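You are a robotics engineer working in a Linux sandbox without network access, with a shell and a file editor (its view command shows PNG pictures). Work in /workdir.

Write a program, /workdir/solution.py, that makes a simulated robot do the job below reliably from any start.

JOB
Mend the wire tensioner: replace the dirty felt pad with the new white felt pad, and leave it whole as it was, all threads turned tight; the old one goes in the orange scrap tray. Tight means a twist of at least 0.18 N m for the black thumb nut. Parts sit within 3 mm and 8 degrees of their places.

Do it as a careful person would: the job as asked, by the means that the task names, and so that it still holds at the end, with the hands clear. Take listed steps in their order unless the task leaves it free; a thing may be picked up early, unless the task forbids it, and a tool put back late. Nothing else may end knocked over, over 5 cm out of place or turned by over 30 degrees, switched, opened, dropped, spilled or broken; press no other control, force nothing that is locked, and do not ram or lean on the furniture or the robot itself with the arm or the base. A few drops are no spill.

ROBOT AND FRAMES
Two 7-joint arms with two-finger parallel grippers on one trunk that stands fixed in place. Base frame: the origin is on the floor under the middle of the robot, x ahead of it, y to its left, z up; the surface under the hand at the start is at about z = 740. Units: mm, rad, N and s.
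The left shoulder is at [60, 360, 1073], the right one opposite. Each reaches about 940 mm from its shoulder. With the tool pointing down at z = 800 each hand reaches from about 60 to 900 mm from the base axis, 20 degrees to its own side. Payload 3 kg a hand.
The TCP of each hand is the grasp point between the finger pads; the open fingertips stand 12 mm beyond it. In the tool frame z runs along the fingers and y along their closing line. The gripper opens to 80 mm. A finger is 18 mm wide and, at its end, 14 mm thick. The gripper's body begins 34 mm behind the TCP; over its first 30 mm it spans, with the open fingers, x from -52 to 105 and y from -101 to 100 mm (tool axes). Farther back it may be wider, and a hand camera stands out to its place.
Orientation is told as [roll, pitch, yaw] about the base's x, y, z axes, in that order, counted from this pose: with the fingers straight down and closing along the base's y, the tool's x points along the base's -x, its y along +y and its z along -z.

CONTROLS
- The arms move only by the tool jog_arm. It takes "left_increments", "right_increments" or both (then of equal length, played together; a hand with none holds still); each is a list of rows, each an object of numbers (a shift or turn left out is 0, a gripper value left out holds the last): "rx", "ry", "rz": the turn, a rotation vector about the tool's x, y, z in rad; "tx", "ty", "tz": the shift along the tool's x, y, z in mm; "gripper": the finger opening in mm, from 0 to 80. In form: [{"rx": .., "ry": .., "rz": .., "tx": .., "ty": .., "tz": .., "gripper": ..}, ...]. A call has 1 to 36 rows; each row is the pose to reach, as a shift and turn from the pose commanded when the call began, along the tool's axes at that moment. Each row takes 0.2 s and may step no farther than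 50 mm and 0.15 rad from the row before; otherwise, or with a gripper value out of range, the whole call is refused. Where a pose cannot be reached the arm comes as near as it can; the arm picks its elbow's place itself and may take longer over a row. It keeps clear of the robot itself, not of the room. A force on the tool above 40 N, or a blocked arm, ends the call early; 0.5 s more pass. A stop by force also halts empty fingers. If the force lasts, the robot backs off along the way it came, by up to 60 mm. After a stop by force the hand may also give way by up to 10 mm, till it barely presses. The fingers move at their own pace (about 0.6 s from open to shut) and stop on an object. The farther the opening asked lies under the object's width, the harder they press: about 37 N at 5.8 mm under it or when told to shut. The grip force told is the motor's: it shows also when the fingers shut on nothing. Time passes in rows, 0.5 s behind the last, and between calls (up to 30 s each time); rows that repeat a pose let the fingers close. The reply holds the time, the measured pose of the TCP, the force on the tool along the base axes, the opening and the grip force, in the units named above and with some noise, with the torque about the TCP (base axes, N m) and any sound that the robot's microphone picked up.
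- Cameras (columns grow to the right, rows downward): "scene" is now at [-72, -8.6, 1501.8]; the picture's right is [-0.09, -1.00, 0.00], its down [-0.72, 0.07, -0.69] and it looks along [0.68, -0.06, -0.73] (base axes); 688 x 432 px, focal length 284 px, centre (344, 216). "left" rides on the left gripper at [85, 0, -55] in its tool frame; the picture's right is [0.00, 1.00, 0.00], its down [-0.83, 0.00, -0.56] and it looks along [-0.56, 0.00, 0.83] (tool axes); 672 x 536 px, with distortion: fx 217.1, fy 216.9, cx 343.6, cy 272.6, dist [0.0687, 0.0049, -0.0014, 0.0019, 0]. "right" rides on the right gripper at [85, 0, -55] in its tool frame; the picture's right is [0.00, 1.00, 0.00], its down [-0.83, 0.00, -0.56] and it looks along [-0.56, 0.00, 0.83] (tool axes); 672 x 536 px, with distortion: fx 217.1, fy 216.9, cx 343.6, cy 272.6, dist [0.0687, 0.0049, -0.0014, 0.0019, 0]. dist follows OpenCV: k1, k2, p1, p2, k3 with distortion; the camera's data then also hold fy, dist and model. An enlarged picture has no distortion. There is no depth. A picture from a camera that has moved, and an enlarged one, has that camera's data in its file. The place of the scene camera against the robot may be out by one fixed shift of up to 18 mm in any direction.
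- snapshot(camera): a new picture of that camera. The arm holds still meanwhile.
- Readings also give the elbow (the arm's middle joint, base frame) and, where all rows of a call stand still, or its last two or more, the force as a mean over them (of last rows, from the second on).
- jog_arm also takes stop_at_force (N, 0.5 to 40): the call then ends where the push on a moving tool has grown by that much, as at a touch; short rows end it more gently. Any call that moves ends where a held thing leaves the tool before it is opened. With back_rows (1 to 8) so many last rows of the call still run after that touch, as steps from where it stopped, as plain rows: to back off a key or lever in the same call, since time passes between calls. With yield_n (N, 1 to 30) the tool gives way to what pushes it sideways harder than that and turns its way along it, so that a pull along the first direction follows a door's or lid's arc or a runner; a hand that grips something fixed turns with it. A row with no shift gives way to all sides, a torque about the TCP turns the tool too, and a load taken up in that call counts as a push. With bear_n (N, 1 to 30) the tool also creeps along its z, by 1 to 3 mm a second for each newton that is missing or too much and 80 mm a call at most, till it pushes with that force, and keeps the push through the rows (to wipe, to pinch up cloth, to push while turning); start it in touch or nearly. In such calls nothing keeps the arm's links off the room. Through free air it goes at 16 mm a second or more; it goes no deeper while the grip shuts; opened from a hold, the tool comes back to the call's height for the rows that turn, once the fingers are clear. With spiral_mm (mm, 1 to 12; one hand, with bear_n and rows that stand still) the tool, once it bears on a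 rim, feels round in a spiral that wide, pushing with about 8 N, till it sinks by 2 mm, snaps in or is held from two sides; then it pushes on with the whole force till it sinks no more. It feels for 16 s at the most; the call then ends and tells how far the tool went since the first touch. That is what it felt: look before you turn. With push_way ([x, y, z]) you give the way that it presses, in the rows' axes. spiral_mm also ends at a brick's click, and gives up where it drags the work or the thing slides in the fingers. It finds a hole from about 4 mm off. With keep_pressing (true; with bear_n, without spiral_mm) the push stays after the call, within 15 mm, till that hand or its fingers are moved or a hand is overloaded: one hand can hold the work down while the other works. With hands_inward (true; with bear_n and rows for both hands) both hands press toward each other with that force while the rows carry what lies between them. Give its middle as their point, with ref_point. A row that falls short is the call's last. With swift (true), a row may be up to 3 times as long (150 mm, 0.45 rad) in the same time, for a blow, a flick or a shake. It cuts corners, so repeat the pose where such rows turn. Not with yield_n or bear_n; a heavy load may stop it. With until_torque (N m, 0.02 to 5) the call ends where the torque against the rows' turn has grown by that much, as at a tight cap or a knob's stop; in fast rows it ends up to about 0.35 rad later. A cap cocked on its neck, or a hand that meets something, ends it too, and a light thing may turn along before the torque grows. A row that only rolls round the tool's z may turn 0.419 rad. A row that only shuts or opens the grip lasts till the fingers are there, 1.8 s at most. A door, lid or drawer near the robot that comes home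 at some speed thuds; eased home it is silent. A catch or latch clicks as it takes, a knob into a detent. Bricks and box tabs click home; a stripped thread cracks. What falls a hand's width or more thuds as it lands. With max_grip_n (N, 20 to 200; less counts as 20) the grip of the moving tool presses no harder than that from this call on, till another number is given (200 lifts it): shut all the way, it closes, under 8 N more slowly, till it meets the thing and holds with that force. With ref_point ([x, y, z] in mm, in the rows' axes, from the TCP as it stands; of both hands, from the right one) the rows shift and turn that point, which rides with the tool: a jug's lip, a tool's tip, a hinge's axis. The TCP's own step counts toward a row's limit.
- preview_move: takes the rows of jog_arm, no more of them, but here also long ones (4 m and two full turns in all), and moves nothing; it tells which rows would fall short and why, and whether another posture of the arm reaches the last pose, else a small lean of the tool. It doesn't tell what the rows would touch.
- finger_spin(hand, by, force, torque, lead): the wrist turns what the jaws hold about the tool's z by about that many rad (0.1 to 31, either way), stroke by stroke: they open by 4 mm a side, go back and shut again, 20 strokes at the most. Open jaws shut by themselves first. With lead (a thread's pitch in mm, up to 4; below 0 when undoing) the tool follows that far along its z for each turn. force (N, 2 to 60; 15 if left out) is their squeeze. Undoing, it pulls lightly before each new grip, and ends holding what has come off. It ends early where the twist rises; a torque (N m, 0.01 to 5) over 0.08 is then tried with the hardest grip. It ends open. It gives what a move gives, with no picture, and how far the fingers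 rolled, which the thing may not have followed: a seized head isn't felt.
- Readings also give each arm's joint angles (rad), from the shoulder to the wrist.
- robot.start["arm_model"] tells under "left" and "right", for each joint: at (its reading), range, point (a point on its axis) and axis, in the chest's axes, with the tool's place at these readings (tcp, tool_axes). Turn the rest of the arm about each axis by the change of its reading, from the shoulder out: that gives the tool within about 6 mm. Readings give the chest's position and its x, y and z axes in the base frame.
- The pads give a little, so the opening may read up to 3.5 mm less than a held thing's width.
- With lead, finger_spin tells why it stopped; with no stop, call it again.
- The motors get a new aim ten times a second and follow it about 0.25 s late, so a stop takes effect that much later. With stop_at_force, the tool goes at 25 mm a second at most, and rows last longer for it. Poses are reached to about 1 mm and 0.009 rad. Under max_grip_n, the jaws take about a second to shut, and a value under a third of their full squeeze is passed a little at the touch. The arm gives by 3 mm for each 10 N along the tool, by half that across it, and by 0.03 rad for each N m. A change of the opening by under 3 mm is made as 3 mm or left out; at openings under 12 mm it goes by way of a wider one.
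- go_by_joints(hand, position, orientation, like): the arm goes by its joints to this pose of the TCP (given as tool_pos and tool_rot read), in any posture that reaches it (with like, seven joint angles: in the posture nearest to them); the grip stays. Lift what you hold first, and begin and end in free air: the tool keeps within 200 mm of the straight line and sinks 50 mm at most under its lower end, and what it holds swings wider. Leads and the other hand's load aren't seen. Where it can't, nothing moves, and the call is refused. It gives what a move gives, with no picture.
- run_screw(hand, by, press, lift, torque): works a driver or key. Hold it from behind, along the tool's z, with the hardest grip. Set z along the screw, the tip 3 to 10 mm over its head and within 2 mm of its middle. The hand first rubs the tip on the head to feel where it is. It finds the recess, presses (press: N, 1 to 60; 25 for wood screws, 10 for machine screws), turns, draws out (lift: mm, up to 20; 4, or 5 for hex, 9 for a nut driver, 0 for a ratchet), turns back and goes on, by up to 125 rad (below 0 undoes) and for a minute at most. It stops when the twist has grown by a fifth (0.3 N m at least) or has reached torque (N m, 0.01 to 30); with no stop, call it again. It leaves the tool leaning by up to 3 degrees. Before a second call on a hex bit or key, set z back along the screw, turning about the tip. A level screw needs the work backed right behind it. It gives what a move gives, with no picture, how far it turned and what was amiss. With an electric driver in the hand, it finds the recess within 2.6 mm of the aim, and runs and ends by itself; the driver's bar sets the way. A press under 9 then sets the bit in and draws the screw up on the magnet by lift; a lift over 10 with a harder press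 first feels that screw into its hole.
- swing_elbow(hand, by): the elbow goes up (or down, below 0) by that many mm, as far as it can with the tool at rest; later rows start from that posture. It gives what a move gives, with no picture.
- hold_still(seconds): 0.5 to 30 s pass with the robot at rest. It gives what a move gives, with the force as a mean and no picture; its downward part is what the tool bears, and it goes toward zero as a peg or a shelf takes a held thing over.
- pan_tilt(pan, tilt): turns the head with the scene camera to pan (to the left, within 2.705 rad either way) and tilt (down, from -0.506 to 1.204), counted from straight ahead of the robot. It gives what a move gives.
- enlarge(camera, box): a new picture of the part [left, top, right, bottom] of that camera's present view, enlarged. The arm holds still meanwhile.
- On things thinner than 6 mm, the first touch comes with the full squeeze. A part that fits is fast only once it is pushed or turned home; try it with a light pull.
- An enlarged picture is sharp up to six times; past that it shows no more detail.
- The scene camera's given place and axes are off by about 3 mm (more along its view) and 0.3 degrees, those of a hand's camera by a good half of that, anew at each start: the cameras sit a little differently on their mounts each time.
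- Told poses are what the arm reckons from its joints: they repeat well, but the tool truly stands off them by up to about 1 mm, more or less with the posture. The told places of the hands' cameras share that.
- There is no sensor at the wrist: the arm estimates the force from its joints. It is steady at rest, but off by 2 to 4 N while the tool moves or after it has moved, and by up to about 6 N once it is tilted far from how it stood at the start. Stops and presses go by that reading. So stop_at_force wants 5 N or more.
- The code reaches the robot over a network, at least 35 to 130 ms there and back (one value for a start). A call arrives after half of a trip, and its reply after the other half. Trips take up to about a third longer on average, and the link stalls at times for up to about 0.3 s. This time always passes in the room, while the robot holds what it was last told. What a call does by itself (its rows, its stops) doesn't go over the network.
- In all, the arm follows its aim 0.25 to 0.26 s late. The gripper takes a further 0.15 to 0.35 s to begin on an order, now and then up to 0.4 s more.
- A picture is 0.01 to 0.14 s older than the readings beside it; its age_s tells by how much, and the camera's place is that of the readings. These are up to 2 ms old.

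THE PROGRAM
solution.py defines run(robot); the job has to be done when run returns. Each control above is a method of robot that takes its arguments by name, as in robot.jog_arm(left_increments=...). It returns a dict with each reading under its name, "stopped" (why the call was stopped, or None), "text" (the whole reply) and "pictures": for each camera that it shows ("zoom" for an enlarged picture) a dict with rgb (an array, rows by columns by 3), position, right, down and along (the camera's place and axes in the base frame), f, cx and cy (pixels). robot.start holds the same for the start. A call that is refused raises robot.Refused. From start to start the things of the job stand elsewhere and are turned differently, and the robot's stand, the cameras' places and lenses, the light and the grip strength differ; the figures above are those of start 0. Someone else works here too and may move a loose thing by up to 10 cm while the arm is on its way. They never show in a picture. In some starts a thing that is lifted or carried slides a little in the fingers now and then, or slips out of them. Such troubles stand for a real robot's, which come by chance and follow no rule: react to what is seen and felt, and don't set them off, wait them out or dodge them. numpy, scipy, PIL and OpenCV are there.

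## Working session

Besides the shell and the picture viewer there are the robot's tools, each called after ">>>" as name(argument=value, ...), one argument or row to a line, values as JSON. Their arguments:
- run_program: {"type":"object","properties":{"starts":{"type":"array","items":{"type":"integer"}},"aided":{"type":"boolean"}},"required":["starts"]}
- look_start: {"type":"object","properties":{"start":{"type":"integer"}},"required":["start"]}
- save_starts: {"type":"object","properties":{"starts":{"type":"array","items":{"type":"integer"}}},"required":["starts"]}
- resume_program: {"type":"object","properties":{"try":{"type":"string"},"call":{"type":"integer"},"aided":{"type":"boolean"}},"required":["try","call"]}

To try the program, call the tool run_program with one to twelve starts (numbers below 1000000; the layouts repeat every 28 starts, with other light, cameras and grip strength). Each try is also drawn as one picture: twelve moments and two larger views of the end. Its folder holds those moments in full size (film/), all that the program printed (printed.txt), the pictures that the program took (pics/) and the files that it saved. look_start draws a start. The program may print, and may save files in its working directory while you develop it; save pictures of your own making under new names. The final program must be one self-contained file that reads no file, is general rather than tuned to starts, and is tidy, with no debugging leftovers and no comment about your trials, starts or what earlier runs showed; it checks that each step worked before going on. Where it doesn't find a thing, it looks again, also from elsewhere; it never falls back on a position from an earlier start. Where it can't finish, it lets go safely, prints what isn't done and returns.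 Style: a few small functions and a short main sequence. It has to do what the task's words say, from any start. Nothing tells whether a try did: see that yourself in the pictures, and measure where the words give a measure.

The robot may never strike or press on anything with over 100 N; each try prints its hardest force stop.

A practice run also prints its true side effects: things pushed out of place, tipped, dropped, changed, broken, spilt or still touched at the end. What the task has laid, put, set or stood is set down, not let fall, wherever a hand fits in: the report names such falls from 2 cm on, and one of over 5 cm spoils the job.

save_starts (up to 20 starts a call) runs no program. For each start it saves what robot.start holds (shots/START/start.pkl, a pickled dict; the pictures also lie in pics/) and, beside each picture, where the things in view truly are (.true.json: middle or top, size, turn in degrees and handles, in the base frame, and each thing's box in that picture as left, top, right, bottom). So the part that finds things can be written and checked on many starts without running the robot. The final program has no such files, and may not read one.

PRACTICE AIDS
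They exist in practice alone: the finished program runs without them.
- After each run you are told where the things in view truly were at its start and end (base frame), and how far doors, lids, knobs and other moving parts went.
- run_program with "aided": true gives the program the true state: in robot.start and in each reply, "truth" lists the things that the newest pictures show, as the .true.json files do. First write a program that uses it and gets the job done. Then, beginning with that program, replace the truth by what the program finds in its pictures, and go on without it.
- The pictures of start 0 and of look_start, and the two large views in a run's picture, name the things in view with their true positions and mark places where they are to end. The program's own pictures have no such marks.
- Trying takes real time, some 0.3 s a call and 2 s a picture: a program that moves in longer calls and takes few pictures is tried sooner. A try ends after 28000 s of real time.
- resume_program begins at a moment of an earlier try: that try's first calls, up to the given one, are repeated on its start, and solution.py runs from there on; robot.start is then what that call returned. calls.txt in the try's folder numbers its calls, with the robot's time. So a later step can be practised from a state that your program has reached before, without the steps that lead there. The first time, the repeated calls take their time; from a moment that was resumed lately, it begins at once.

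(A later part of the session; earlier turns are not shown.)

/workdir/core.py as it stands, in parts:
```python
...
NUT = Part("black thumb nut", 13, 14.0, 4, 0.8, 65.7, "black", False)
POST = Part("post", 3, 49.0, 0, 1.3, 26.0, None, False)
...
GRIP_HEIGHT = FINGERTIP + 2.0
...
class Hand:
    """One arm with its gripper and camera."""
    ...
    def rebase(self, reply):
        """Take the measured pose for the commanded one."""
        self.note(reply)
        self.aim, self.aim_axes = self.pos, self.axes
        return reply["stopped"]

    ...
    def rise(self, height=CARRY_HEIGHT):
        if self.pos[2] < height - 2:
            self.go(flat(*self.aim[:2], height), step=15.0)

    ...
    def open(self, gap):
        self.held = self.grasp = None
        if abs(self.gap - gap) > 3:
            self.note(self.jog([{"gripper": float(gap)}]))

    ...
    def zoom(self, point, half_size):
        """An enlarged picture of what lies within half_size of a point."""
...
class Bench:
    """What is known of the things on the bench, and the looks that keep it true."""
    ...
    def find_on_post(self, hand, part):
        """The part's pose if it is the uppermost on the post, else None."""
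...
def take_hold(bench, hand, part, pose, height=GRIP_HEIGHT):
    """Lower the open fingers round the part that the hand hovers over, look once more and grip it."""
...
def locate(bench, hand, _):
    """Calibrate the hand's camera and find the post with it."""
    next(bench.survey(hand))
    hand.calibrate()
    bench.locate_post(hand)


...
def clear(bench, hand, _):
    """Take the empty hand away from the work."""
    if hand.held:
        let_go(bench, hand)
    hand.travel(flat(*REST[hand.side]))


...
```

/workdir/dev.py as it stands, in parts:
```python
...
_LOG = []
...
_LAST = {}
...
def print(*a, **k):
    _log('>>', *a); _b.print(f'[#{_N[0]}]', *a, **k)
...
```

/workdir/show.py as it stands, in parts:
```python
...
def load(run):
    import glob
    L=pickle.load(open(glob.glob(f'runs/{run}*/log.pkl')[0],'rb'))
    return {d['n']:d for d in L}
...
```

```bash
cd /workdir; cat exp15.py; python3 -c "
import json
S=json.load(open('runs/027_start25/sweep.json'))
for s in S: print(s)
" | head -100; tail -30 runs/027_start25/printed.txt | cut -c1-250
```

```text
def _core_run(robot):
    import pickle, json
    s0=pickle.load(open('/workdir/shots/25/start.pkl','rb'))
    r=robot.hold_still(seconds=0.5)
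    robot.start=dict(s0,**{k:v for k,v in r.items() if k!='pictures'})
    bench, h = Bench(), Hand(robot,'left')
    bench.stack=[WEAR_DISC,NEW_PAD,BRASS_DISC,BUSH,NUT]
    locate(bench,h,POST)
    pose = bench.find_on_post(h, NUT)
    h.go(h.aim,-0.5)
    take_hold(bench, h, NUT, pose, GRIP_HEIGHT - 4)
    h.note(h.jog([{'gripper': 0.0}] * 2, max_grip_n=200))
    out=[]
    def true():
        h.zoom(h.pos,60); T={t['name']:t for t in _LOG[-1]['truth']}
        return {k:v for k,v in T['black thumb nut'].items() if k not in ('name','box','size')}, T.get('tensioner plate',{}).get('turn')
    print(true())
    for k,d in enumerate([-0.04]*25+[0.04]*60):
        r=h.jog([{'rz': d}] * 3)
        out.append(dict(k=k,yaw=r['left_tool_rot'][2],m=r['left_moment'][2],g=r['left_grip_force'],t=true() if k%5==4 else None,txt=r['text'][-200:]))
    json.dump(out,open('sweep.json','w'))
    h.rebase(r); h.open(44); h.rise()
{'k': 0, 'yaw': -0.464, 'm': -0.15, 'g': 36.0, 't': None, 'txt': "right_elbow: [51.9, -371.9, 1398.9]\nleft joints allow a turn about the tool's z of: [4.189, -2.793]\nchest position: [-0.2, -0.1, 1072.9]\nchest axes: [[1.0, 0.0, 0.0], [0.0, 1.0, 0.0], [0.0, 0.0, 1.0]]"}
{'k': 1, 'yaw': -0.424, 'm': -0.1, 'g': 36.1, 't': None, 'txt': "right_elbow: [51.9, -371.9, 1398.9]\nleft joints allow a turn about the tool's z of: [4.363, -2.618]\nchest position: [-0.2, -0.1, 1072.9]\nchest axes: [[1.0, 0.0, 0.0], [0.0, 1.0, 0.0], [0.0, 0.0, 1.0]]"}
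{'k': 2, 'yaw': -0.384, 'm': -0.07, 'g': 35.9, 't': None, 'txt': "right_elbow: [51.9, -371.9, 1398.9]\nleft joints allow a turn about the tool's z of: [4.363, -2.618]\nchest position: [-0.2, -0.1, 1072.9]\nchest axes: [[1.0, 0.0, 0.0], [0.0, 1.0, 0.0], [0.0, 0.0, 1.0]]"}
{'k': 3, 'yaw': -0.34, 'm': -0.04, 'g': 35.9, 't': None, 'txt': "right_elbow: [51.9, -371.9, 1398.9]\nleft joints allow a turn about the tool's z of: [4.363, -2.618]\nchest position: [-0.2, -0.1, 1072.9]\nchest axes: [[1.0, 0.0, 0.0], [0.0, 1.0, 0.0], [0.0, 0.0, 1.0]]"}
{'k': 4, 'yaw': -0.302, 'm': -0.07, 'g': 36.2, 't': [{'centre': [597.0, 110.0, 813.0], 'yaw': -61.0, 'tilt': 0, 'foot_top_z': [806.0, 820.0]}, None], 'txt': "right_elbow: [51.9, -371.9, 1398.9]\nleft joints allow a turn about the tool's z of: [4.363, -2.618]\nchest position: [-0.2, -0.1, 1072.9]\nchest axes: [[1.0, 0.0, 0.0], [0.0, 1.0, 0.0], [0.0, 0.0, 1.0]]"}
{'k': 5, 'yaw': -0.26, 'm': -0.01, 'g': 35.9, 't': None, 'txt': "right_elbow: [51.9, -371.9, 1398.9]\nleft joints allow a turn about the tool's z of: [4.363, -2.443]\nchest position: [-0.2, -0.1, 1072.9]\nchest axes: [[1.0, 0.0, 0.0], [0.0, 1.0, 0.0], [0.0, 0.0, 1.0]]"}
{'k': 6, 'yaw': -0.22, 'm': -0.08, 'g': 35.9, 't': None, 'txt': "right_elbow: [51.9, -371.9, 1398.9]\nleft joints allow a turn about the tool's z of: [4.538, -2.443]\nchest position: [-0.2, -0.1, 1072.9]\nchest axes: [[1.0, 0.0, 0.0], [0.0, 1.0, 0.0], [0.0, 0.0, 1.0]]"}
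{'k': 7, 'yaw': -0.18, 'm': -0.09, 'g': 35.4, 't': None, 'txt': "right_elbow: [51.9, -371.9, 1398.9]\nleft joints allow a turn about the tool's z of: [4.538, -2.443]\nchest position: [-0.2, -0.1, 1072.9]\nchest axes: [[1.0, 0.0, 0.0], [0.0, 1.0, 0.0], [0.0, 0.0, 1.0]]"}
{'k': 8, 'yaw': -0.143, 'm': -0.05, 'g': 35.9, 't': None, 'txt': "lbow: [51.9, -371.9, 1398.9]\nleft joints allow a turn about the tool's z of: [4.538, -2.443]\nchest position: [-0.3, -0.1, 1072.9]\nchest axes: [[1.0, 0.0, 0.0001], [0.0, 1.0, 0.0], [-0.0001, 0.0, 1.0]]"}
{'k': 9, 'yaw': -0.105, 'm': -0.04, 'g': 36.1, 't': [{'centre': [597.0, 110.0, 813.0], 'yaw': -50.0, 'tilt': 0, 'foot_top_z': [806.0, 820.0]}, None], 'txt': "51.9, -371.9, 1398.9]\nleft joints allow a turn about the tool's z of: [4.538, -2.269]\nchest position: [-0.3, -0.1, 1072.9]\nchest axes: [[1.0, 0.0, 0.0001], [0.0, 1.0, 0.0001], [-0.0001, -0.0001, 1.0]]"}
{'k': 10, 'yaw': -0.061, 'm': -0.07, 'g': 35.8, 't': None, 'txt': "51.9, -371.9, 1398.9]\nleft joints allow a turn about the tool's z of: [4.712, -2.269]\nchest position: [-0.3, -0.2, 1072.9]\nchest axes: [[1.0, 0.0, 0.0001], [0.0, 1.0, 0.0001], [-0.0001, -0.0001, 1.0]]"}
{'k': 11, 'yaw': -0.018, 'm': -0.07, 'g': 36.0, 't': None, 'txt': "lbow: [51.9, -371.9, 1398.9]\nleft joints allow a turn about the tool's z of: [4.712, -2.269]\nchest position: [-0.3, -0.1, 1072.9]\nchest axes: [[1.0, 0.0, 0.0001], [0.0, 1.0, 0.0], [-0.0001, 0.0, 1.0]]"}
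{'k': 12, 'yaw': 0.017, 'm': -0.1, 'g': 35.3, 't': None, 'txt': "lbow: [51.9, -371.9, 1398.9]\nleft joints allow a turn about the tool's z of: [4.712, -2.269]\nchest position: [-0.3, -0.1, 1072.9]\nchest axes: [[1.0, 0.0, 0.0001], [0.0, 1.0, 0.0], [-0.0001, 0.0, 1.0]]"}
{'k': 13, 'yaw': 0.056, 'm': -0.14, 'g': 36.2, 't': None, 'txt': "lbow: [51.9, -371.9, 1398.9]\nleft joints allow a turn about the tool's z of: [4.712, -2.269]\nchest position: [-0.3, -0.1, 1072.9]\nchest axes: [[1.0, 0.0, 0.0001], [0.0, 1.0, 0.0], [-0.0001, 0.0, 1.0]]"}
{'k': 14, 'yaw': 0.099, 'm': -0.09, 'g': 36.1, 't': [{'centre': [597.0, 110.0, 813.0], 'yaw': -38.0, 'tilt': 0, 'foot_top_z': [806.0, 820.0]}, None], 'txt': "51.9, -371.9, 1398.9]\nleft joints allow a turn about the tool's z of: [4.887, -2.094]\nchest position: [-0.3, -0.2, 1072.9]\nchest axes: [[1.0, 0.0, 0.0001], [0.0, 1.0, 0.0001], [-0.0001, -0.0001, 1.0]]"}
{'k': 15, 'yaw': 0.14, 'm': -0.11, 'g': 35.6, 't': None, 'txt': "51.9, -371.9, 1398.9]\nleft joints allow a turn about the tool's z of: [4.887, -2.094]\nchest position: [-0.3, -0.2, 1072.9]\nchest axes: [[1.0, 0.0, 0.0001], [0.0, 1.0, 0.0001], [-0.0001, -0.0001, 1.0]]"}
{'k': 16, 'yaw': 0.18, 'm': -0.07, 'g': 36.3, 't': None, 'txt': "lbow: [51.9, -371.9, 1398.9]\nleft joints allow a turn about the tool's z of: [4.887, -2.094]\nchest position: [-0.2, -0.2, 1072.9]\nchest axes: [[1.0, 0.0, 0.0], [0.0, 1.0, 0.0001], [0.0, -0.0001, 1.0]]"}
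{'k': 17, 'yaw': 0.22, 'm': -0.04, 'g': 35.9, 't': None, 'txt': "lbow: [51.9, -371.9, 1398.9]\nleft joints allow a turn about the tool's z of: [4.887, -2.094]\nchest position: [-0.2, -0.2, 1072.9]\nchest axes: [[1.0, 0.0, 0.0], [0.0, 1.0, 0.0001], [0.0, -0.0001, 1.0]]"}
{'k': 18, 'yaw': 0.26, 'm': -0.02, 'g': 36.5, 't': None, 'txt': "elbow: [51.9, -371.9, 1398.9]\nleft joints allow a turn about the tool's z of: [4.887, -1.92]\nchest position: [-0.2, -0.2, 1072.9]\nchest axes: [[1.0, 0.0, 0.0], [0.0, 1.0, 0.0001], [0.0, -0.0001, 1.0]]"}
{'k': 19, 'yaw': 0.3, 'm': -0.07, 'g': 36.4, 't': [{'centre': [597.0, 110.0, 813.0], 'yaw': -27.0, 'tilt': 0, 'foot_top_z': [806.0, 820.0]}, None], 'txt': "elbow: [51.9, -371.9, 1398.9]\nleft joints allow a turn about the tool's z of: [5.061, -1.92]\nchest position: [-0.2, -0.2, 1072.9]\nchest axes: [[1.0, 0.0, 0.0], [0.0, 1.0, 0.0001], [0.0, -0.0001, 1.0]]"}
{'k': 20, 'yaw': 0.338, 'm': -0.04, 'g': 36.5, 't': None, 'txt': "elbow: [51.9, -371.9, 1398.9]\nleft joints allow a turn about the tool's z of: [5.061, -1.92]\nchest position: [-0.2, -0.2, 1072.9]\nchest axes: [[1.0, 0.0, 0.0], [0.0, 1.0, 0.0001], [0.0, -0.0001, 1.0]]"}
{'k': 21, 'yaw': 0.379, 'm': -0.05, 'g': 36.0, 't': None, 'txt': "elbow: [51.9, -371.9, 1398.9]\nleft joints allow a turn about the tool's z of: [5.061, -1.92]\nchest position: [-0.2, -0.2, 1072.9]\nchest axes: [[1.0, 0.0, 0.0], [0.0, 1.0, 0.0001], [0.0, -0.0001, 1.0]]"}
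{'k': 22, 'yaw': 0.422, 'm': -0.07, 'g': 35.8, 't': None, 'txt': "elbow: [51.9, -371.9, 1398.9]\nleft joints allow a turn about the tool's z of: [5.061, -1.92]\nchest position: [-0.2, -0.2, 1072.9]\nchest axes: [[1.0, 0.0, 0.0], [0.0, 1.0, 0.0001], [0.0, -0.0001, 1.0]]"}
{'k': 23, 'yaw': 0.457, 'm': -0.02, 'g': 35.7, 't': None, 'txt': "lbow: [51.9, -371.9, 1398.9]\nleft joints allow a turn about the tool's z of: [5.236, -1.745]\nchest position: [-0.2, -0.2, 1072.9]\nchest axes: [[1.0, 0.0, 0.0], [0.0, 1.0, 0.0001], [0.0, -0.0001, 1.0]]"}
{'k': 24, 'yaw': 0.496, 'm': -0.03, 'g': 36.2, 't': [{'centre': [597.0, 110.0, 813.0], 'yaw': -15.0, 'tilt': 0, 'foot_top_z': [806.0, 820.0]}, None], 'txt': "lbow: [51.9, -371.9, 1398.9]\nleft joints allow a turn about the tool's z of: [5.236, -1.745]\nchest position: [-0.2, -0.2, 1072.9]\nchest axes: [[1.0, 0.0, 0.0], [0.0, 1.0, 0.0001], [0.0, -0.0001, 1.0]]"}
{'k': 25, 'yaw': 0.461, 'm': 0.0, 'g': 36.1, 't': None, 'txt': "lbow: [51.9, -371.9, 1398.9]\nleft joints allow a turn about the tool's z of: [5.236, -1.745]\nchest position: [-0.2, -0.2, 1072.9]\nchest axes: [[1.0, 0.0, 0.0], [0.0, 1.0, 0.0001], [0.0, -0.0001, 1.0]]"}
{'k': 26, 'yaw': 0.424, 'm': 0.04, 'g': 36.2, 't': None, 'txt': "elbow: [51.9, -371.9, 1398.9]\nleft joints allow a turn about the tool's z of: [5.061, -1.92]\nchest position: [-0.2, -0.2, 1072.9]\nchest axes: [[1.0, 0.0, 0.0], [0.0, 1.0, 0.0001], [0.0, -0.0001, 1.0]]"}
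{'k': 27, 'yaw': 0.379, 'm': 0.03, 'g': 36.0, 't': None, 'txt': "elbow: [51.9, -371.9, 1398.9]\nleft joints allow a turn about the tool's z of: [5.061, -1.92]\nchest position: [-0.2, -0.2, 1072.9]\nchest axes: [[1.0, 0.0, 0.0], [0.0, 1.0, 0.0001], [0.0, -0.0001, 1.0]]"}
{'k': 28, 'yaw': 0.34, 'm': 0.04, 'g': 36.0, 't': None, 'txt': "elbow: [51.9, -371.9, 1398.9]\nleft joints allow a turn about the tool's z of: [5.061, -1.92]\nchest position: [-0.2, -0.2, 1072.9]\nchest axes: [[1.0, 0.0, 0.0], [0.0, 1.0, 0.0001], [0.0, -0.0001, 1.0]]"}
{'k': 29, 'yaw': 0.306, 'm': 0.02, 'g': 35.4, 't': [{'centre': [597.0, 110.0, 813.0], 'yaw': -26.0, 'tilt': 0, 'foot_top_z': [806.0, 820.0]}, None], 'txt': "elbow: [51.9, -371.9, 1398.9]\nleft joints allow a turn about the tool's z of: [5.061, -1.92]\nchest position: [-0.2, -0.2, 1072.9]\nchest axes: [[1.0, 0.0, 0.0], [0.0, 1.0, 0.0001], [0.0, -0.0001, 1.0]]"}
{'k': 30, 'yaw': 0.262, 'm': 0.05, 'g': 36.3, 't': None, 'txt': "elbow: [51.9, -371.9, 1398.9]\nleft joints allow a turn about the tool's z of: [4.887, -1.92]\nchest position: [-0.2, -0.2, 1072.9]\nchest axes: [[1.0, 0.0, 0.0], [0.0, 1.0, 0.0001], [0.0, -0.0001, 1.0]]"}
{'k': 31, 'yaw': 0.222, 'm': 0.03, 'g': 35.9, 't': None, 'txt': "lbow: [51.9, -371.9, 1398.9]\nleft joints allow a turn about the tool's z of: [4.887, -2.094]\nchest position: [-0.2, -0.2, 1072.9]\nchest axes: [[1.0, 0.0, 0.0], [0.0, 1.0, 0.0001], [0.0, -0.0001, 1.0]]"}
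{'k': 32, 'yaw': 0.181, 'm': 0.04, 'g': 35.6, 't': None, 'txt': "lbow: [51.9, -371.9, 1398.9]\nleft joints allow a turn about the tool's z of: [4.887, -2.094]\nchest position: [-0.2, -0.2, 1072.9]\nchest axes: [[1.0, 0.0, 0.0], [0.0, 1.0, 0.0001], [0.0, -0.0001, 1.0]]"}
{'k': 33, 'yaw': 0.14, 'm': 0.01, 'g': 36.2, 't': None, 'txt': "lbow: [51.9, -371.9, 1398.9]\nleft joints allow a turn about the tool's z of: [4.887, -2.094]\nchest position: [-0.2, -0.2, 1072.9]\nchest axes: [[1.0, 0.0, 0.0], [0.0, 1.0, 0.0001], [0.0, -0.0001, 1.0]]"}
{'k': 34, 'yaw': 0.105, 'm': 0.0, 'g': 36.0, 't': [{'centre': [597.0, 110.0, 813.0], 'yaw': -38.0, 'tilt': 0, 'foot_top_z': [806.0, 820.0]}, None], 'txt': "lbow: [51.9, -371.9, 1398.9]\nleft joints allow a turn about the tool's z of: [4.887, -2.094]\nchest position: [-0.2, -0.2, 1072.9]\nchest axes: [[1.0, 0.0, 0.0], [0.0, 1.0, 0.0001], [0.0, -0.0001, 1.0]]"}
{'k': 35, 'yaw': 0.061, 'm': 0.06, 'g': 36.4, 't': None, 'txt': "lbow: [51.9, -371.9, 1398.9]\nleft joints allow a turn about the tool's z of: [4.712, -2.269]\nchest position: [-0.2, -0.2, 1072.9]\nchest axes: [[1.0, 0.0, 0.0], [0.0, 1.0, 0.0001], [0.0, -0.0001, 1.0]]"}
{'k': 36, 'yaw': 0.024, 'm': 0.04, 'g': 36.1, 't': None, 'txt': "right_elbow: [51.9, -371.9, 1398.9]\nleft joints allow a turn about the tool's z of: [4.712, -2.269]\nchest position: [-0.2, -0.1, 1072.9]\nchest axes: [[1.0, 0.0, 0.0], [0.0, 1.0, 0.0], [0.0, 0.0, 1.0]]"}
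{'k': 37, 'yaw': -0.017, 'm': -0.01, 'g': 36.0, 't': None, 'txt': "51.9, -371.9, 1398.9]\nleft joints allow a turn about the tool's z of: [4.712, -2.269]\nchest position: [-0.3, -0.2, 1072.9]\nchest axes: [[1.0, 0.0, 0.0001], [0.0, 1.0, 0.0001], [-0.0001, -0.0001, 1.0]]"}
{'k': 38, 'yaw': -0.054, 'm': 0.0, 'g': 36.0, 't': None, 'txt': "51.9, -371.9, 1398.9]\nleft joints allow a turn about the tool's z of: [4.712, -2.269]\nchest position: [-0.3, -0.2, 1072.9]\nchest axes: [[1.0, 0.0, 0.0001], [0.0, 1.0, 0.0001], [-0.0001, -0.0001, 1.0]]"}
{'k': 39, 'yaw': -0.098, 'm': -0.04, 'g': 35.8, 't': [{'centre': [597.0, 110.0, 813.0], 'yaw': -49.0, 'tilt': 0, 'foot_top_z': [806.0, 820.0]}, None], 'txt': "lbow: [51.9, -371.9, 1398.9]\nleft joints allow a turn about the tool's z of: [4.538, -2.269]\nchest position: [-0.3, -0.1, 1072.9]\nchest axes: [[1.0, 0.0, 0.0001], [0.0, 1.0, 0.0], [-0.0001, 0.0, 1.0]]"}
{'k': 40, 'yaw': -0.14, 'm': 0.04, 'g': 36.0, 't': None, 'txt': "51.9, -371.9, 1398.9]\nleft joints allow a turn about the tool's z of: [4.538, -2.443]\nchest position: [-0.3, -0.2, 1072.9]\nchest axes: [[1.0, 0.0, 0.0001], [0.0, 1.0, 0.0001], [-0.0001, -0.0001, 1.0]]"}
{'k': 41, 'yaw': -0.178, 'm': 0.06, 'g': 36.2, 't': None, 'txt': "right_elbow: [51.9, -371.9, 1398.9]\nleft joints allow a turn about the tool's z of: [4.538, -2.443]\nchest position: [-0.2, -0.1, 1072.9]\nchest axes: [[1.0, 0.0, 0.0], [0.0, 1.0, 0.0], [0.0, 0.0, 1.0]]"}
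{'k': 42, 'yaw': -0.215, 'm': 0.03, 'g': 36.3, 't': None, 'txt': "right_elbow: [51.9, -371.9, 1398.9]\nleft joints allow a turn about the tool's z of: [4.538, -2.443]\nchest position: [-0.2, -0.1, 1072.9]\nchest axes: [[1.0, 0.0, 0.0], [0.0, 1.0, 0.0], [0.0, 0.0, 1.0]]"}
{'k': 43, 'yaw': -0.256, 'm': 0.06, 'g': 36.1, 't': None, 'txt': "right_elbow: [51.9, -371.9, 1398.9]\nleft joints allow a turn about the tool's z of: [4.363, -2.443]\nchest position: [-0.2, -0.1, 1072.9]\nchest axes: [[1.0, 0.0, 0.0], [0.0, 1.0, 0.0], [0.0, 0.0, 1.0]]"}
{'k': 44, 'yaw': -0.297, 'm': 0.04, 'g': 36.0, 't': [{'centre': [597.0, 110.0, 813.0], 'yaw': -60.0, 'tilt': 0, 'foot_top_z': [806.0, 820.0]}, None], 'txt': "right_elbow: [51.9, -371.9, 1398.9]\nleft joints allow a turn about the tool's z of: [4.363, -2.618]\nchest position: [-0.2, -0.1, 1072.9]\nchest axes: [[1.0, 0.0, 0.0], [0.0, 1.0, 0.0], [0.0, 0.0, 1.0]]"}
{'k': 45, 'yaw': -0.339, 'm': 0.09, 'g': 36.0, 't': None, 'txt': "right_elbow: [51.9, -371.9, 1398.9]\nleft joints allow a turn about the tool's z of: [4.363, -2.618]\nchest position: [-0.2, -0.1, 1072.9]\nchest axes: [[1.0, 0.0, 0.0], [0.0, 1.0, 0.0], [0.0, 0.0, 1.0]]"}
{'k': 46, 'yaw': -0.377, 'm': 0.13, 'g': 36.2, 't': None, 'txt': "right_elbow: [51.9, -371.9, 1398.9]\nleft joints allow a turn about the tool's z of: [4.363, -2.618]\nchest position: [-0.2, -0.1, 1072.9]\nchest axes: [[1.0, 0.0, 0.0], [0.0, 1.0, 0.0], [0.0, 0.0, 1.0]]"}
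{'k': 47, 'yaw': -0.415, 'm': 0.12, 'g': 35.9, 't': None, 'txt': "right_elbow: [51.9, -371.9, 1398.9]\nleft joints allow a turn about the tool's z of: [4.363, -2.618]\nchest position: [-0.2, -0.1, 1072.9]\nchest axes: [[1.0, 0.0, 0.0], [0.0, 1.0, 0.0], [0.0, 0.0, 1.0]]"}
{'k': 48, 'yaw': -0.456, 'm': 0.06, 'g': 35.9, 't': None, 'txt': "right_elbow: [51.9, -371.9, 1398.9]\nleft joints allow a turn about the tool's z of: [4.189, -2.793]\nchest position: [-0.2, -0.1, 1072.9]\nchest axes: [[1.0, 0.0, 0.0], [0.0, 1.0, 0.0], [0.0, 0.0, 1.0]]"}
{'k': 49, 'yaw': -0.494, 'm': 0.14, 'g': 36.0, 't': [{'centre': [597.0, 110.0, 813.0], 'yaw': -71.0, 'tilt': 0, 'foot_top_z': [806.0, 820.0]}, None], 'txt': "right_elbow: [51.9, -371.9, 1398.9]\nleft joints allow a turn about the tool's z of: [4.189, -2.793]\nchest position: [-0.2, -0.1, 1072.9]\nchest axes: [[1.0, 0.0, 0.0], [0.0, 1.0, 0.0], [0.0, 0.0, 1.0]]"}
{'k': 50, 'yaw': -0.532, 'm': 0.1, 'g': 36.2, 't': None, 'txt': "right_elbow: [51.9, -371.9, 1398.9]\nleft joints allow a turn about the tool's z of: [4.189, -2.793]\nchest position: [-0.2, -0.1, 1072.9]\nchest axes: [[1.0, 0.0, 0.0], [0.0, 1.0, 0.0], [0.0, 0.0, 1.0]]"}
{'k': 51, 'yaw': -0.574, 'm': -0.05, 'g': 36.4, 't': None, 'txt': "right_elbow: [51.9, -371.9, 1398.9]\nleft joints allow a turn about the tool's z of: [4.189, -2.793]\nchest position: [-0.2, -0.1, 1072.9]\nchest axes: [[1.0, 0.0, 0.0], [0.0, 1.0, 0.0], [0.0, 0.0, 1.0]]"}
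{'k': 52, 'yaw': -0.616, 'm': 0.1, 'g': 36.2, 't': None, 'txt': "right_elbow: [51.9, -371.9, 1398.9]\nleft joints allow a turn about the tool's z of: [4.014, -2.793]\nchest position: [-0.2, -0.1, 1072.9]\nchest axes: [[1.0, 0.0, 0.0], [0.0, 1.0, 0.0], [0.0, 0.0, 1.0]]"}
{'k': 53, 'yaw': -0.654, 'm': 0.05, 'g': 36.3, 't': None, 'txt': "right_elbow: [51.9, -371.9, 1398.9]\nleft joints allow a turn about the tool's z of: [4.014, -2.967]\nchest position: [-0.2, -0.1, 1072.9]\nchest axes: [[1.0, 0.0, 0.0], [0.0, 1.0, 0.0], [0.0, 0.0, 1.0]]"}
{'k': 54, 'yaw': -0.693, 'm': -0.07, 'g': 35.8, 't': [{'centre': [597.0, 110.0, 813.0], 'yaw': -75.0, 'tilt': 0, 'foot_top_z': [806.0, 820.0]}, None], 'txt': "right_elbow: [51.9, -371.9, 1398.9]\nleft joints allow a turn about the tool's z of: [4.014, -2.967]\nchest position: [-0.2, -0.1, 1072.9]\nchest axes: [[1.0, 0.0, 0.0], [0.0, 1.0, 0.0], [0.0, 0.0, 1.0]]"}
{'k': 55, 'yaw': -0.732, 'm': 0.05, 'g': 36.2, 't': None, 'txt': "right_elbow: [51.9, -371.9, 1398.9]\nleft joints allow a turn about the tool's z of: [4.014, -2.967]\nchest position: [-0.2, -0.1, 1072.9]\nchest axes: [[1.0, 0.0, 0.0], [0.0, 1.0, 0.0], [0.0, 0.0, 1.0]]"}
{'k': 56, 'yaw': -0.775, 'm': 0.03, 'g': 36.0, 't': None, 'txt': "\nright_elbow: [51.9, -371.9, 1398.9]\nleft joints allow a turn about the tool's z of: [3.84, -2.967]\nchest position: [-0.2, -0.1, 1072.9]\nchest axes: [[1.0, 0.0, 0.0], [0.0, 1.0, 0.0], [0.0, 0.0, 1.0]]"}
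{'k': 57, 'yaw': -0.815, 'm': 0.19, 'g': 36.2, 't': None, 'txt': "\nright_elbow: [51.9, -371.9, 1398.9]\nleft joints allow a turn about the tool's z of: [3.84, -3.142]\nchest position: [-0.2, -0.1, 1072.9]\nchest axes: [[1.0, 0.0, 0.0], [0.0, 1.0, 0.0], [0.0, 0.0, 1.0]]"}
{'k': 58, 'yaw': -0.855, 'm': 0.09, 'g': 35.5, 't': None, 'txt': "\nright_elbow: [51.9, -371.9, 1398.9]\nleft joints allow a turn about the tool's z of: [3.84, -3.142]\nchest position: [-0.2, -0.1, 1072.9]\nchest axes: [[1.0, 0.0, 0.0], [0.0, 1.0, 0.0], [0.0, 0.0, 1.0]]"}
{'k': 59, 'yaw': -0.888, 'm': 0.12, 'g': 36.1, 't': [{'centre': [597.0, 110.0, 813.0], 'yaw': -81.0, 'tilt': 0, 'foot_top_z': [806.0, 820.0]}, None], 'txt': "\nright_elbow: [51.9, -371.9, 1398.9]\nleft joints allow a turn about the tool's z of: [3.84, -3.142]\nchest position: [-0.2, -0.1, 1072.9]\nchest axes: [[1.0, 0.0, 0.0], [0.0, 1.0, 0.0], [0.0, 0.0, 1.0]]"}
{'k': 60, 'yaw': -0.93, 'm': 0.34, 'g': 36.3, 't': None, 'txt': "\nright_elbow: [51.9, -371.9, 1398.9]\nleft joints allow a turn about the tool's z of: [3.84, -3.142]\nchest position: [-0.2, -0.1, 1072.9]\nchest axes: [[1.0, 0.0, 0.0], [0.0, 1.0, 0.0], [0.0, 0.0, 1.0]]"}
{'k': 61, 'yaw': -0.967, 'm': 0.23, 'g': 36.0, 't': None, 'txt': "lbow: [51.9, -371.9, 1398.9]\nleft joints allow a turn about the tool's z of: [3.665, -3.316]\nchest position: [-0.1, -0.1, 1072.9]\nchest axes: [[1.0, 0.0, -0.0001], [0.0, 1.0, 0.0], [0.0001, 0.0, 1.0]]"}
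{'k': 62, 'yaw': -1.011, 'm': 0.25, 'g': 36.0, 't': None, 'txt': "[51.9, -371.9, 1398.9]\nleft joints allow a turn about the tool's z of: [3.665, -3.316]\nchest position: [-0.1, 0.0, 1072.9]\nchest axes: [[1.0, 0.0, -0.0001], [0.0, 1.0, -0.0001], [0.0001, 0.0001, 1.0]]"}
{'k': 63, 'yaw': -1.049, 'm': 0.3, 'g': 36.3, 't': None, 'txt': "elbow: [51.9, -371.9, 1398.9]\nleft joints allow a turn about the tool's z of: [3.665, -3.316]\nchest position: [-0.2, 0.0, 1072.9]\nchest axes: [[1.0, 0.0, 0.0], [0.0, 1.0, -0.0001], [0.0, 0.0001, 1.0]]"}
{'k': 64, 'yaw': -1.089, 'm': 0.18, 'g': 36.2, 't': [{'centre': [597.0, 110.0, 813.0], 'yaw': -86.0, 'tilt': 0, 'foot_top_z': [806.0, 820.0]}, None], 'txt': "[51.9, -371.9, 1398.9]\nleft joints allow a turn about the tool's z of: [3.665, -3.316]\nchest position: [-0.1, 0.0, 1072.9]\nchest axes: [[1.0, 0.0, -0.0001], [0.0, 1.0, -0.0001], [0.0001, 0.0001, 1.0]]"}
{'k': 65, 'yaw': -1.133, 'm': 0.16, 'g': 36.0, 't': None, 'txt': "[51.9, -371.9, 1398.9]\nleft joints allow a turn about the tool's z of: [3.491, -3.316]\nchest position: [-0.1, 0.0, 1072.9]\nchest axes: [[1.0, 0.0, -0.0001], [0.0, 1.0, -0.0001], [0.0001, 0.0001, 1.0]]"}
{'k': 66, 'yaw': -1.169, 'm': 0.12, 'g': 35.7, 't': None, 'txt': "elbow: [51.9, -371.9, 1398.9]\nleft joints allow a turn about the tool's z of: [3.491, -3.491]\nchest position: [-0.2, 0.0, 1072.9]\nchest axes: [[1.0, 0.0, 0.0], [0.0, 1.0, -0.0001], [0.0, 0.0001, 1.0]]"}
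{'k': 67, 'yaw': -1.209, 'm': 0.21, 'g': 36.3, 't': None, 'txt': "[51.9, -371.9, 1398.9]\nleft joints allow a turn about the tool's z of: [3.491, -3.491]\nchest position: [-0.1, 0.0, 1072.9]\nchest axes: [[1.0, 0.0, -0.0001], [0.0, 1.0, -0.0001], [0.0001, 0.0001, 1.0]]"}
{'k': 68, 'yaw': -1.255, 'm': 0.23, 'g': 36.1, 't': None, 'txt': "elbow: [51.9, -371.9, 1398.9]\nleft joints allow a turn about the tool's z of: [3.491, -3.491]\nchest position: [-0.2, 0.0, 1072.9]\nchest axes: [[1.0, 0.0, 0.0], [0.0, 1.0, -0.0001], [0.0, 0.0001, 1.0]]"}
{'k': 69, 'yaw': -1.293, 'm': 0.1, 'g': 35.5, 't': [{'centre': [597.0, 110.0, 813.0], 'yaw': -87.0, 'tilt': 0, 'foot_top_z': [806.0, 820.0]}, None], 'txt': "[51.9, -371.9, 1398.9]\nleft joints allow a turn about the tool's z of: [3.316, -3.491]\nchest position: [-0.1, 0.0, 1072.9]\nchest axes: [[1.0, 0.0, -0.0001], [0.0, 1.0, -0.0001], [0.0001, 0.0001, 1.0]]"}
{'k': 70, 'yaw': -1.327, 'm': 0.3, 'g': 35.7, 't': None, 'txt': "elbow: [51.9, -371.9, 1398.9]\nleft joints allow a turn about the tool's z of: [3.316, -3.665]\nchest position: [-0.2, 0.0, 1072.9]\nchest axes: [[1.0, 0.0, 0.0], [0.0, 1.0, -0.0001], [0.0, 0.0001, 1.0]]"}
{'k': 71, 'yaw': -1.37, 'm': 0.17, 'g': 35.8, 't': None, 'txt': "[51.9, -371.9, 1398.9]\nleft joints allow a turn about the tool's z of: [3.316, -3.665]\nchest position: [-0.1, 0.0, 1072.9]\nchest axes: [[1.0, 0.0, -0.0001], [0.0, 1.0, -0.0001], [0.0001, 0.0001, 1.0]]"}
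{'k': 72, 'yaw': -1.408, 'm': 0.23, 'g': 35.3, 't': None, 'txt': "lbow: [51.9, -371.9, 1398.9]\nleft joints allow a turn about the tool's z of: [3.316, -3.665]\nchest position: [-0.1, -0.1, 1072.9]\nchest axes: [[1.0, 0.0, -0.0001], [0.0, 1.0, 0.0], [0.0001, 0.0, 1.0]]"}
{'k': 73, 'yaw': -1.447, 'm': 0.13, 'g': 35.6, 't': None, 'txt': "lbow: [51.9, -371.9, 1398.9]\nleft joints allow a turn about the tool's z of: [3.316, -3.665]\nchest position: [-0.1, -0.1, 1072.9]\nchest axes: [[1.0, 0.0, -0.0001], [0.0, 1.0, 0.0], [0.0001, 0.0, 1.0]]"}
{'k': 74, 'yaw': -1.487, 'm': 0.11, 'g': 35.5, 't': [{'centre': [597.0, 110.0, 813.0], 'yaw': -89.0, 'tilt': 0, 'foot_top_z': [806.0, 820.0]}, None], 'txt': "lbow: [51.9, -371.9, 1398.9]\nleft joints allow a turn about the tool's z of: [3.142, -3.665]\nchest position: [-0.1, -0.1, 1072.9]\nchest axes: [[1.0, 0.0, -0.0001], [0.0, 1.0, 0.0], [0.0001, 0.0, 1.0]]"}
{'k': 75, 'yaw': -1.531, 'm': 0.08, 'g': 36.0, 't': None, 'txt': "_elbow: [51.9, -371.9, 1398.9]\nleft joints allow a turn about the tool's z of: [3.142, -3.84]\nchest position: [-0.2, 0.0, 1072.9]\nchest axes: [[1.0, 0.0, 0.0], [0.0, 1.0, -0.0001], [0.0, 0.0001, 1.0]]"}
{'k': 76, 'yaw': -1.572, 'm': 0.03, 'g': 36.1, 't': None, 'txt': " [51.9, -371.9, 1398.9]\nleft joints allow a turn about the tool's z of: [3.142, -3.84]\nchest position: [-0.1, 0.0, 1072.9]\nchest axes: [[1.0, 0.0, -0.0001], [0.0, 1.0, -0.0001], [0.0001, 0.0001, 1.0]]"}
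{'k': 77, 'yaw': -1.613, 'm': 0.09, 'g': 37.0, 't': None, 'txt': "elbow: [51.9, -371.9, 1398.9]\nleft joints allow a turn about the tool's z of: [3.142, -3.84]\nchest position: [-0.1, -0.1, 1072.9]\nchest axes: [[1.0, 0.0, -0.0001], [0.0, 1.0, 0.0], [0.0001, 0.0, 1.0]]"}
{'k': 78, 'yaw': -1.653, 'm': -0.02, 'g': 36.4, 't': None, 'txt': "elbow: [51.9, -371.9, 1398.9]\nleft joints allow a turn about the tool's z of: [2.967, -3.84]\nchest position: [-0.1, -0.1, 1072.9]\nchest axes: [[1.0, 0.0, -0.0001], [0.0, 1.0, 0.0], [0.0001, 0.0, 1.0]]"}
{'k': 79, 'yaw': -1.696, 'm': 0.08, 'g': 35.8, 't': [{'centre': [597.0, 110.0, 813.0], 'yaw': -90.0, 'tilt': 0, 'foot_top_z': [806.0, 820.0]}, None], 'txt': "lbow: [51.9, -371.9, 1398.9]\nleft joints allow a turn about the tool's z of: [2.967, -4.014]\nchest position: [-0.1, -0.1, 1072.9]\nchest axes: [[1.0, 0.0, -0.0001], [0.0, 1.0, 0.0], [0.0001, 0.0, 1.0]]"}
{'k': 80, 'yaw': -1.73, 'm': 0.04, 'g': 35.6, 't': None, 'txt': "[51.9, -371.9, 1398.9]\nleft joints allow a turn about the tool's z of: [2.967, -4.014]\nchest position: [-0.2, 0.0, 1072.9]\nchest axes: [[1.0, -0.0001, 0.0], [0.0001, 1.0, -0.0002], [0.0, 0.0002, 1.0]]"}
{'k': 81, 'yaw': -1.771, 'm': 0.06, 'g': 36.3, 't': None, 'txt': "lbow: [51.9, -371.9, 1398.9]\nleft joints allow a turn about the tool's z of: [2.967, -4.014]\nchest position: [-0.1, -0.1, 1072.9]\nchest axes: [[1.0, 0.0, -0.0001], [0.0, 1.0, 0.0], [0.0001, 0.0, 1.0]]"}
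{'k': 82, 'yaw': -1.81, 'm': 0.12, 'g': 35.6, 't': None, 'txt': "lbow: [51.9, -371.9, 1398.9]\nleft joints allow a turn about the tool's z of: [2.967, -4.014]\nchest position: [-0.1, -0.1, 1072.9]\nchest axes: [[1.0, 0.0, -0.0001], [0.0, 1.0, 0.0], [0.0001, 0.0, 1.0]]"}
{'k': 83, 'yaw': -1.847, 'm': 0.21, 'g': 36.1, 't': None, 'txt': "lbow: [51.9, -371.9, 1398.9]\nleft joints allow a turn about the tool's z of: [2.793, -4.189]\nchest position: [-0.1, -0.1, 1072.9]\nchest axes: [[1.0, 0.0, -0.0001], [0.0, 1.0, 0.0], [0.0001, 0.0, 1.0]]"}
{'k': 84, 'yaw': -1.888, 'm': 0.28, 'g': 36.0, 't': [{'centre': [597.0, 110.0, 813.0], 'yaw': -91.0, 'tilt': 0, 'foot_top_z': [806.0, 820.0]}, None], 'txt': "elbow: [51.9, -371.9, 1398.9]\nleft joints allow a turn about the tool's z of: [2.793, -4.189]\nchest position: [0.0, -0.1, 1072.9]\nchest axes: [[1.0, 0.0, -0.0002], [0.0, 1.0, 0.0], [0.0002, 0.0, 1.0]]"}
[#21] ({'centre': [597.0, 110.0, 813.0], 'yaw': -72.0, 'tilt': 0, 'foot_top_z': [806.0, 820.0]}, None)
```

```bash
cd /workdir; grep -h "fing" runs/026_start25/log.txt | grep -v "^ *part" | cut -c1-420 | tail -5
cat > exp16.py <<'E'
def _core_run(robot):
    import json
    bench, h, r = Bench(), Hand(robot,'left'), Hand(robot,'right')
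    clear(bench,r,POST)
    locate(bench,h,POST)
    pose = bench.find_on_post(h, NUT)
    def true():
        h.zoom(h.pos,60); T={t['name']:t for t in _LOG[-1]['truth']}
        return T['black thumb nut']['yaw']
    y0=true()
    rel=lambda: int((y0-true()+180)%360-180)
    def spin(a,**k):
        rep=robot.finger_spin(hand='left',by=a,lead=float(np.sign(a)),**k); h.rebase(rep)
        return (rep['stopped'] or '-')
    out=[]
    for X in (0.26,0.32,0.38,0.45,0.6):
        take_hold(bench, h, NUT, pose, GRIP_HEIGHT - 4); h.held=None
        g=_LAST['left_grip_force']
        spin(-2.0,force=60); a=rel()
        s=spin(20.,force=25,torque=0.12); b=rel()
        row=[]
        for k in range(3):
            s=spin(1.0,force=60,torque=X); row.append((rel(),s[:90]))
        _b.print(X,'grip',g,'loose',a,'snug',b,[(v,'T' if 'twist' in s else s[:20]) for v,s in row])
        out.append((X,a,b,row))
        h.open(42); pose = bench.find_on_post(h, NUT)
    json.dump(out,open('tight.json','w'))
    h.rise()
E
cat core.py dev.py exp16.py > solution.py
```

```text
  #23 213.0 fing spin<unscrew<fetch<take_off l [596.6, 108.2, 829.3] y1.852 gap 25.2 g27.3 E[234, 208, 1304] {'by': -20.0, 'lead': -1.0, 'force': 30} STOP it has come off its thread and is still held ['fingers rolled: -12.566', 'strokes: 5']
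  #205 554.5 fing spin<screw_on l [596.4, 109.6, 826.1] y1.997 gap 39.0 g0.1 E[315, 391, 1274] {'by': 20.0, 'lead': 1.0, 'force': 25, 'torque': 0.12}  ['fingers rolled: 19.722', 'strokes: 7']
  #206 617.6 fing spin<screw_on l [596.6, 109.1, 826.5] y1.981 gap 38.9 g0.2 E[317, 392, 1271] {'by': 20.0, 'lead': 1.0, 'force': 25, 'torque': 0.12}  ['fingers rolled: 15.708', 'strokes: 6']
  #207 642.5 fing spin<screw_on l [596.7, 109.3, 826.6] y-2.475 gap 39.0 g0.0 E[296, 339, 1298] {'by': 20.0, 'lead': 1.0, 'force': 25, 'torque': 0.12} STOP the twist at the wrist rose to the torque asked for ['fingers rolled: 1.937', 'strokes: 3']
  #216 667.1 fing spin<screw_on l [594.8, 110.0, 816.0] y-0.682 gap 38.7 g0.1 E[282, 294, 1302] {'by': 1.5, 'lead': 1.0, 'force': 60, 'torque': 0.261} STOP the twist at the wrist rose to the torque asked for ['fingers rolled: 0.192', 'strokes: 2']
```

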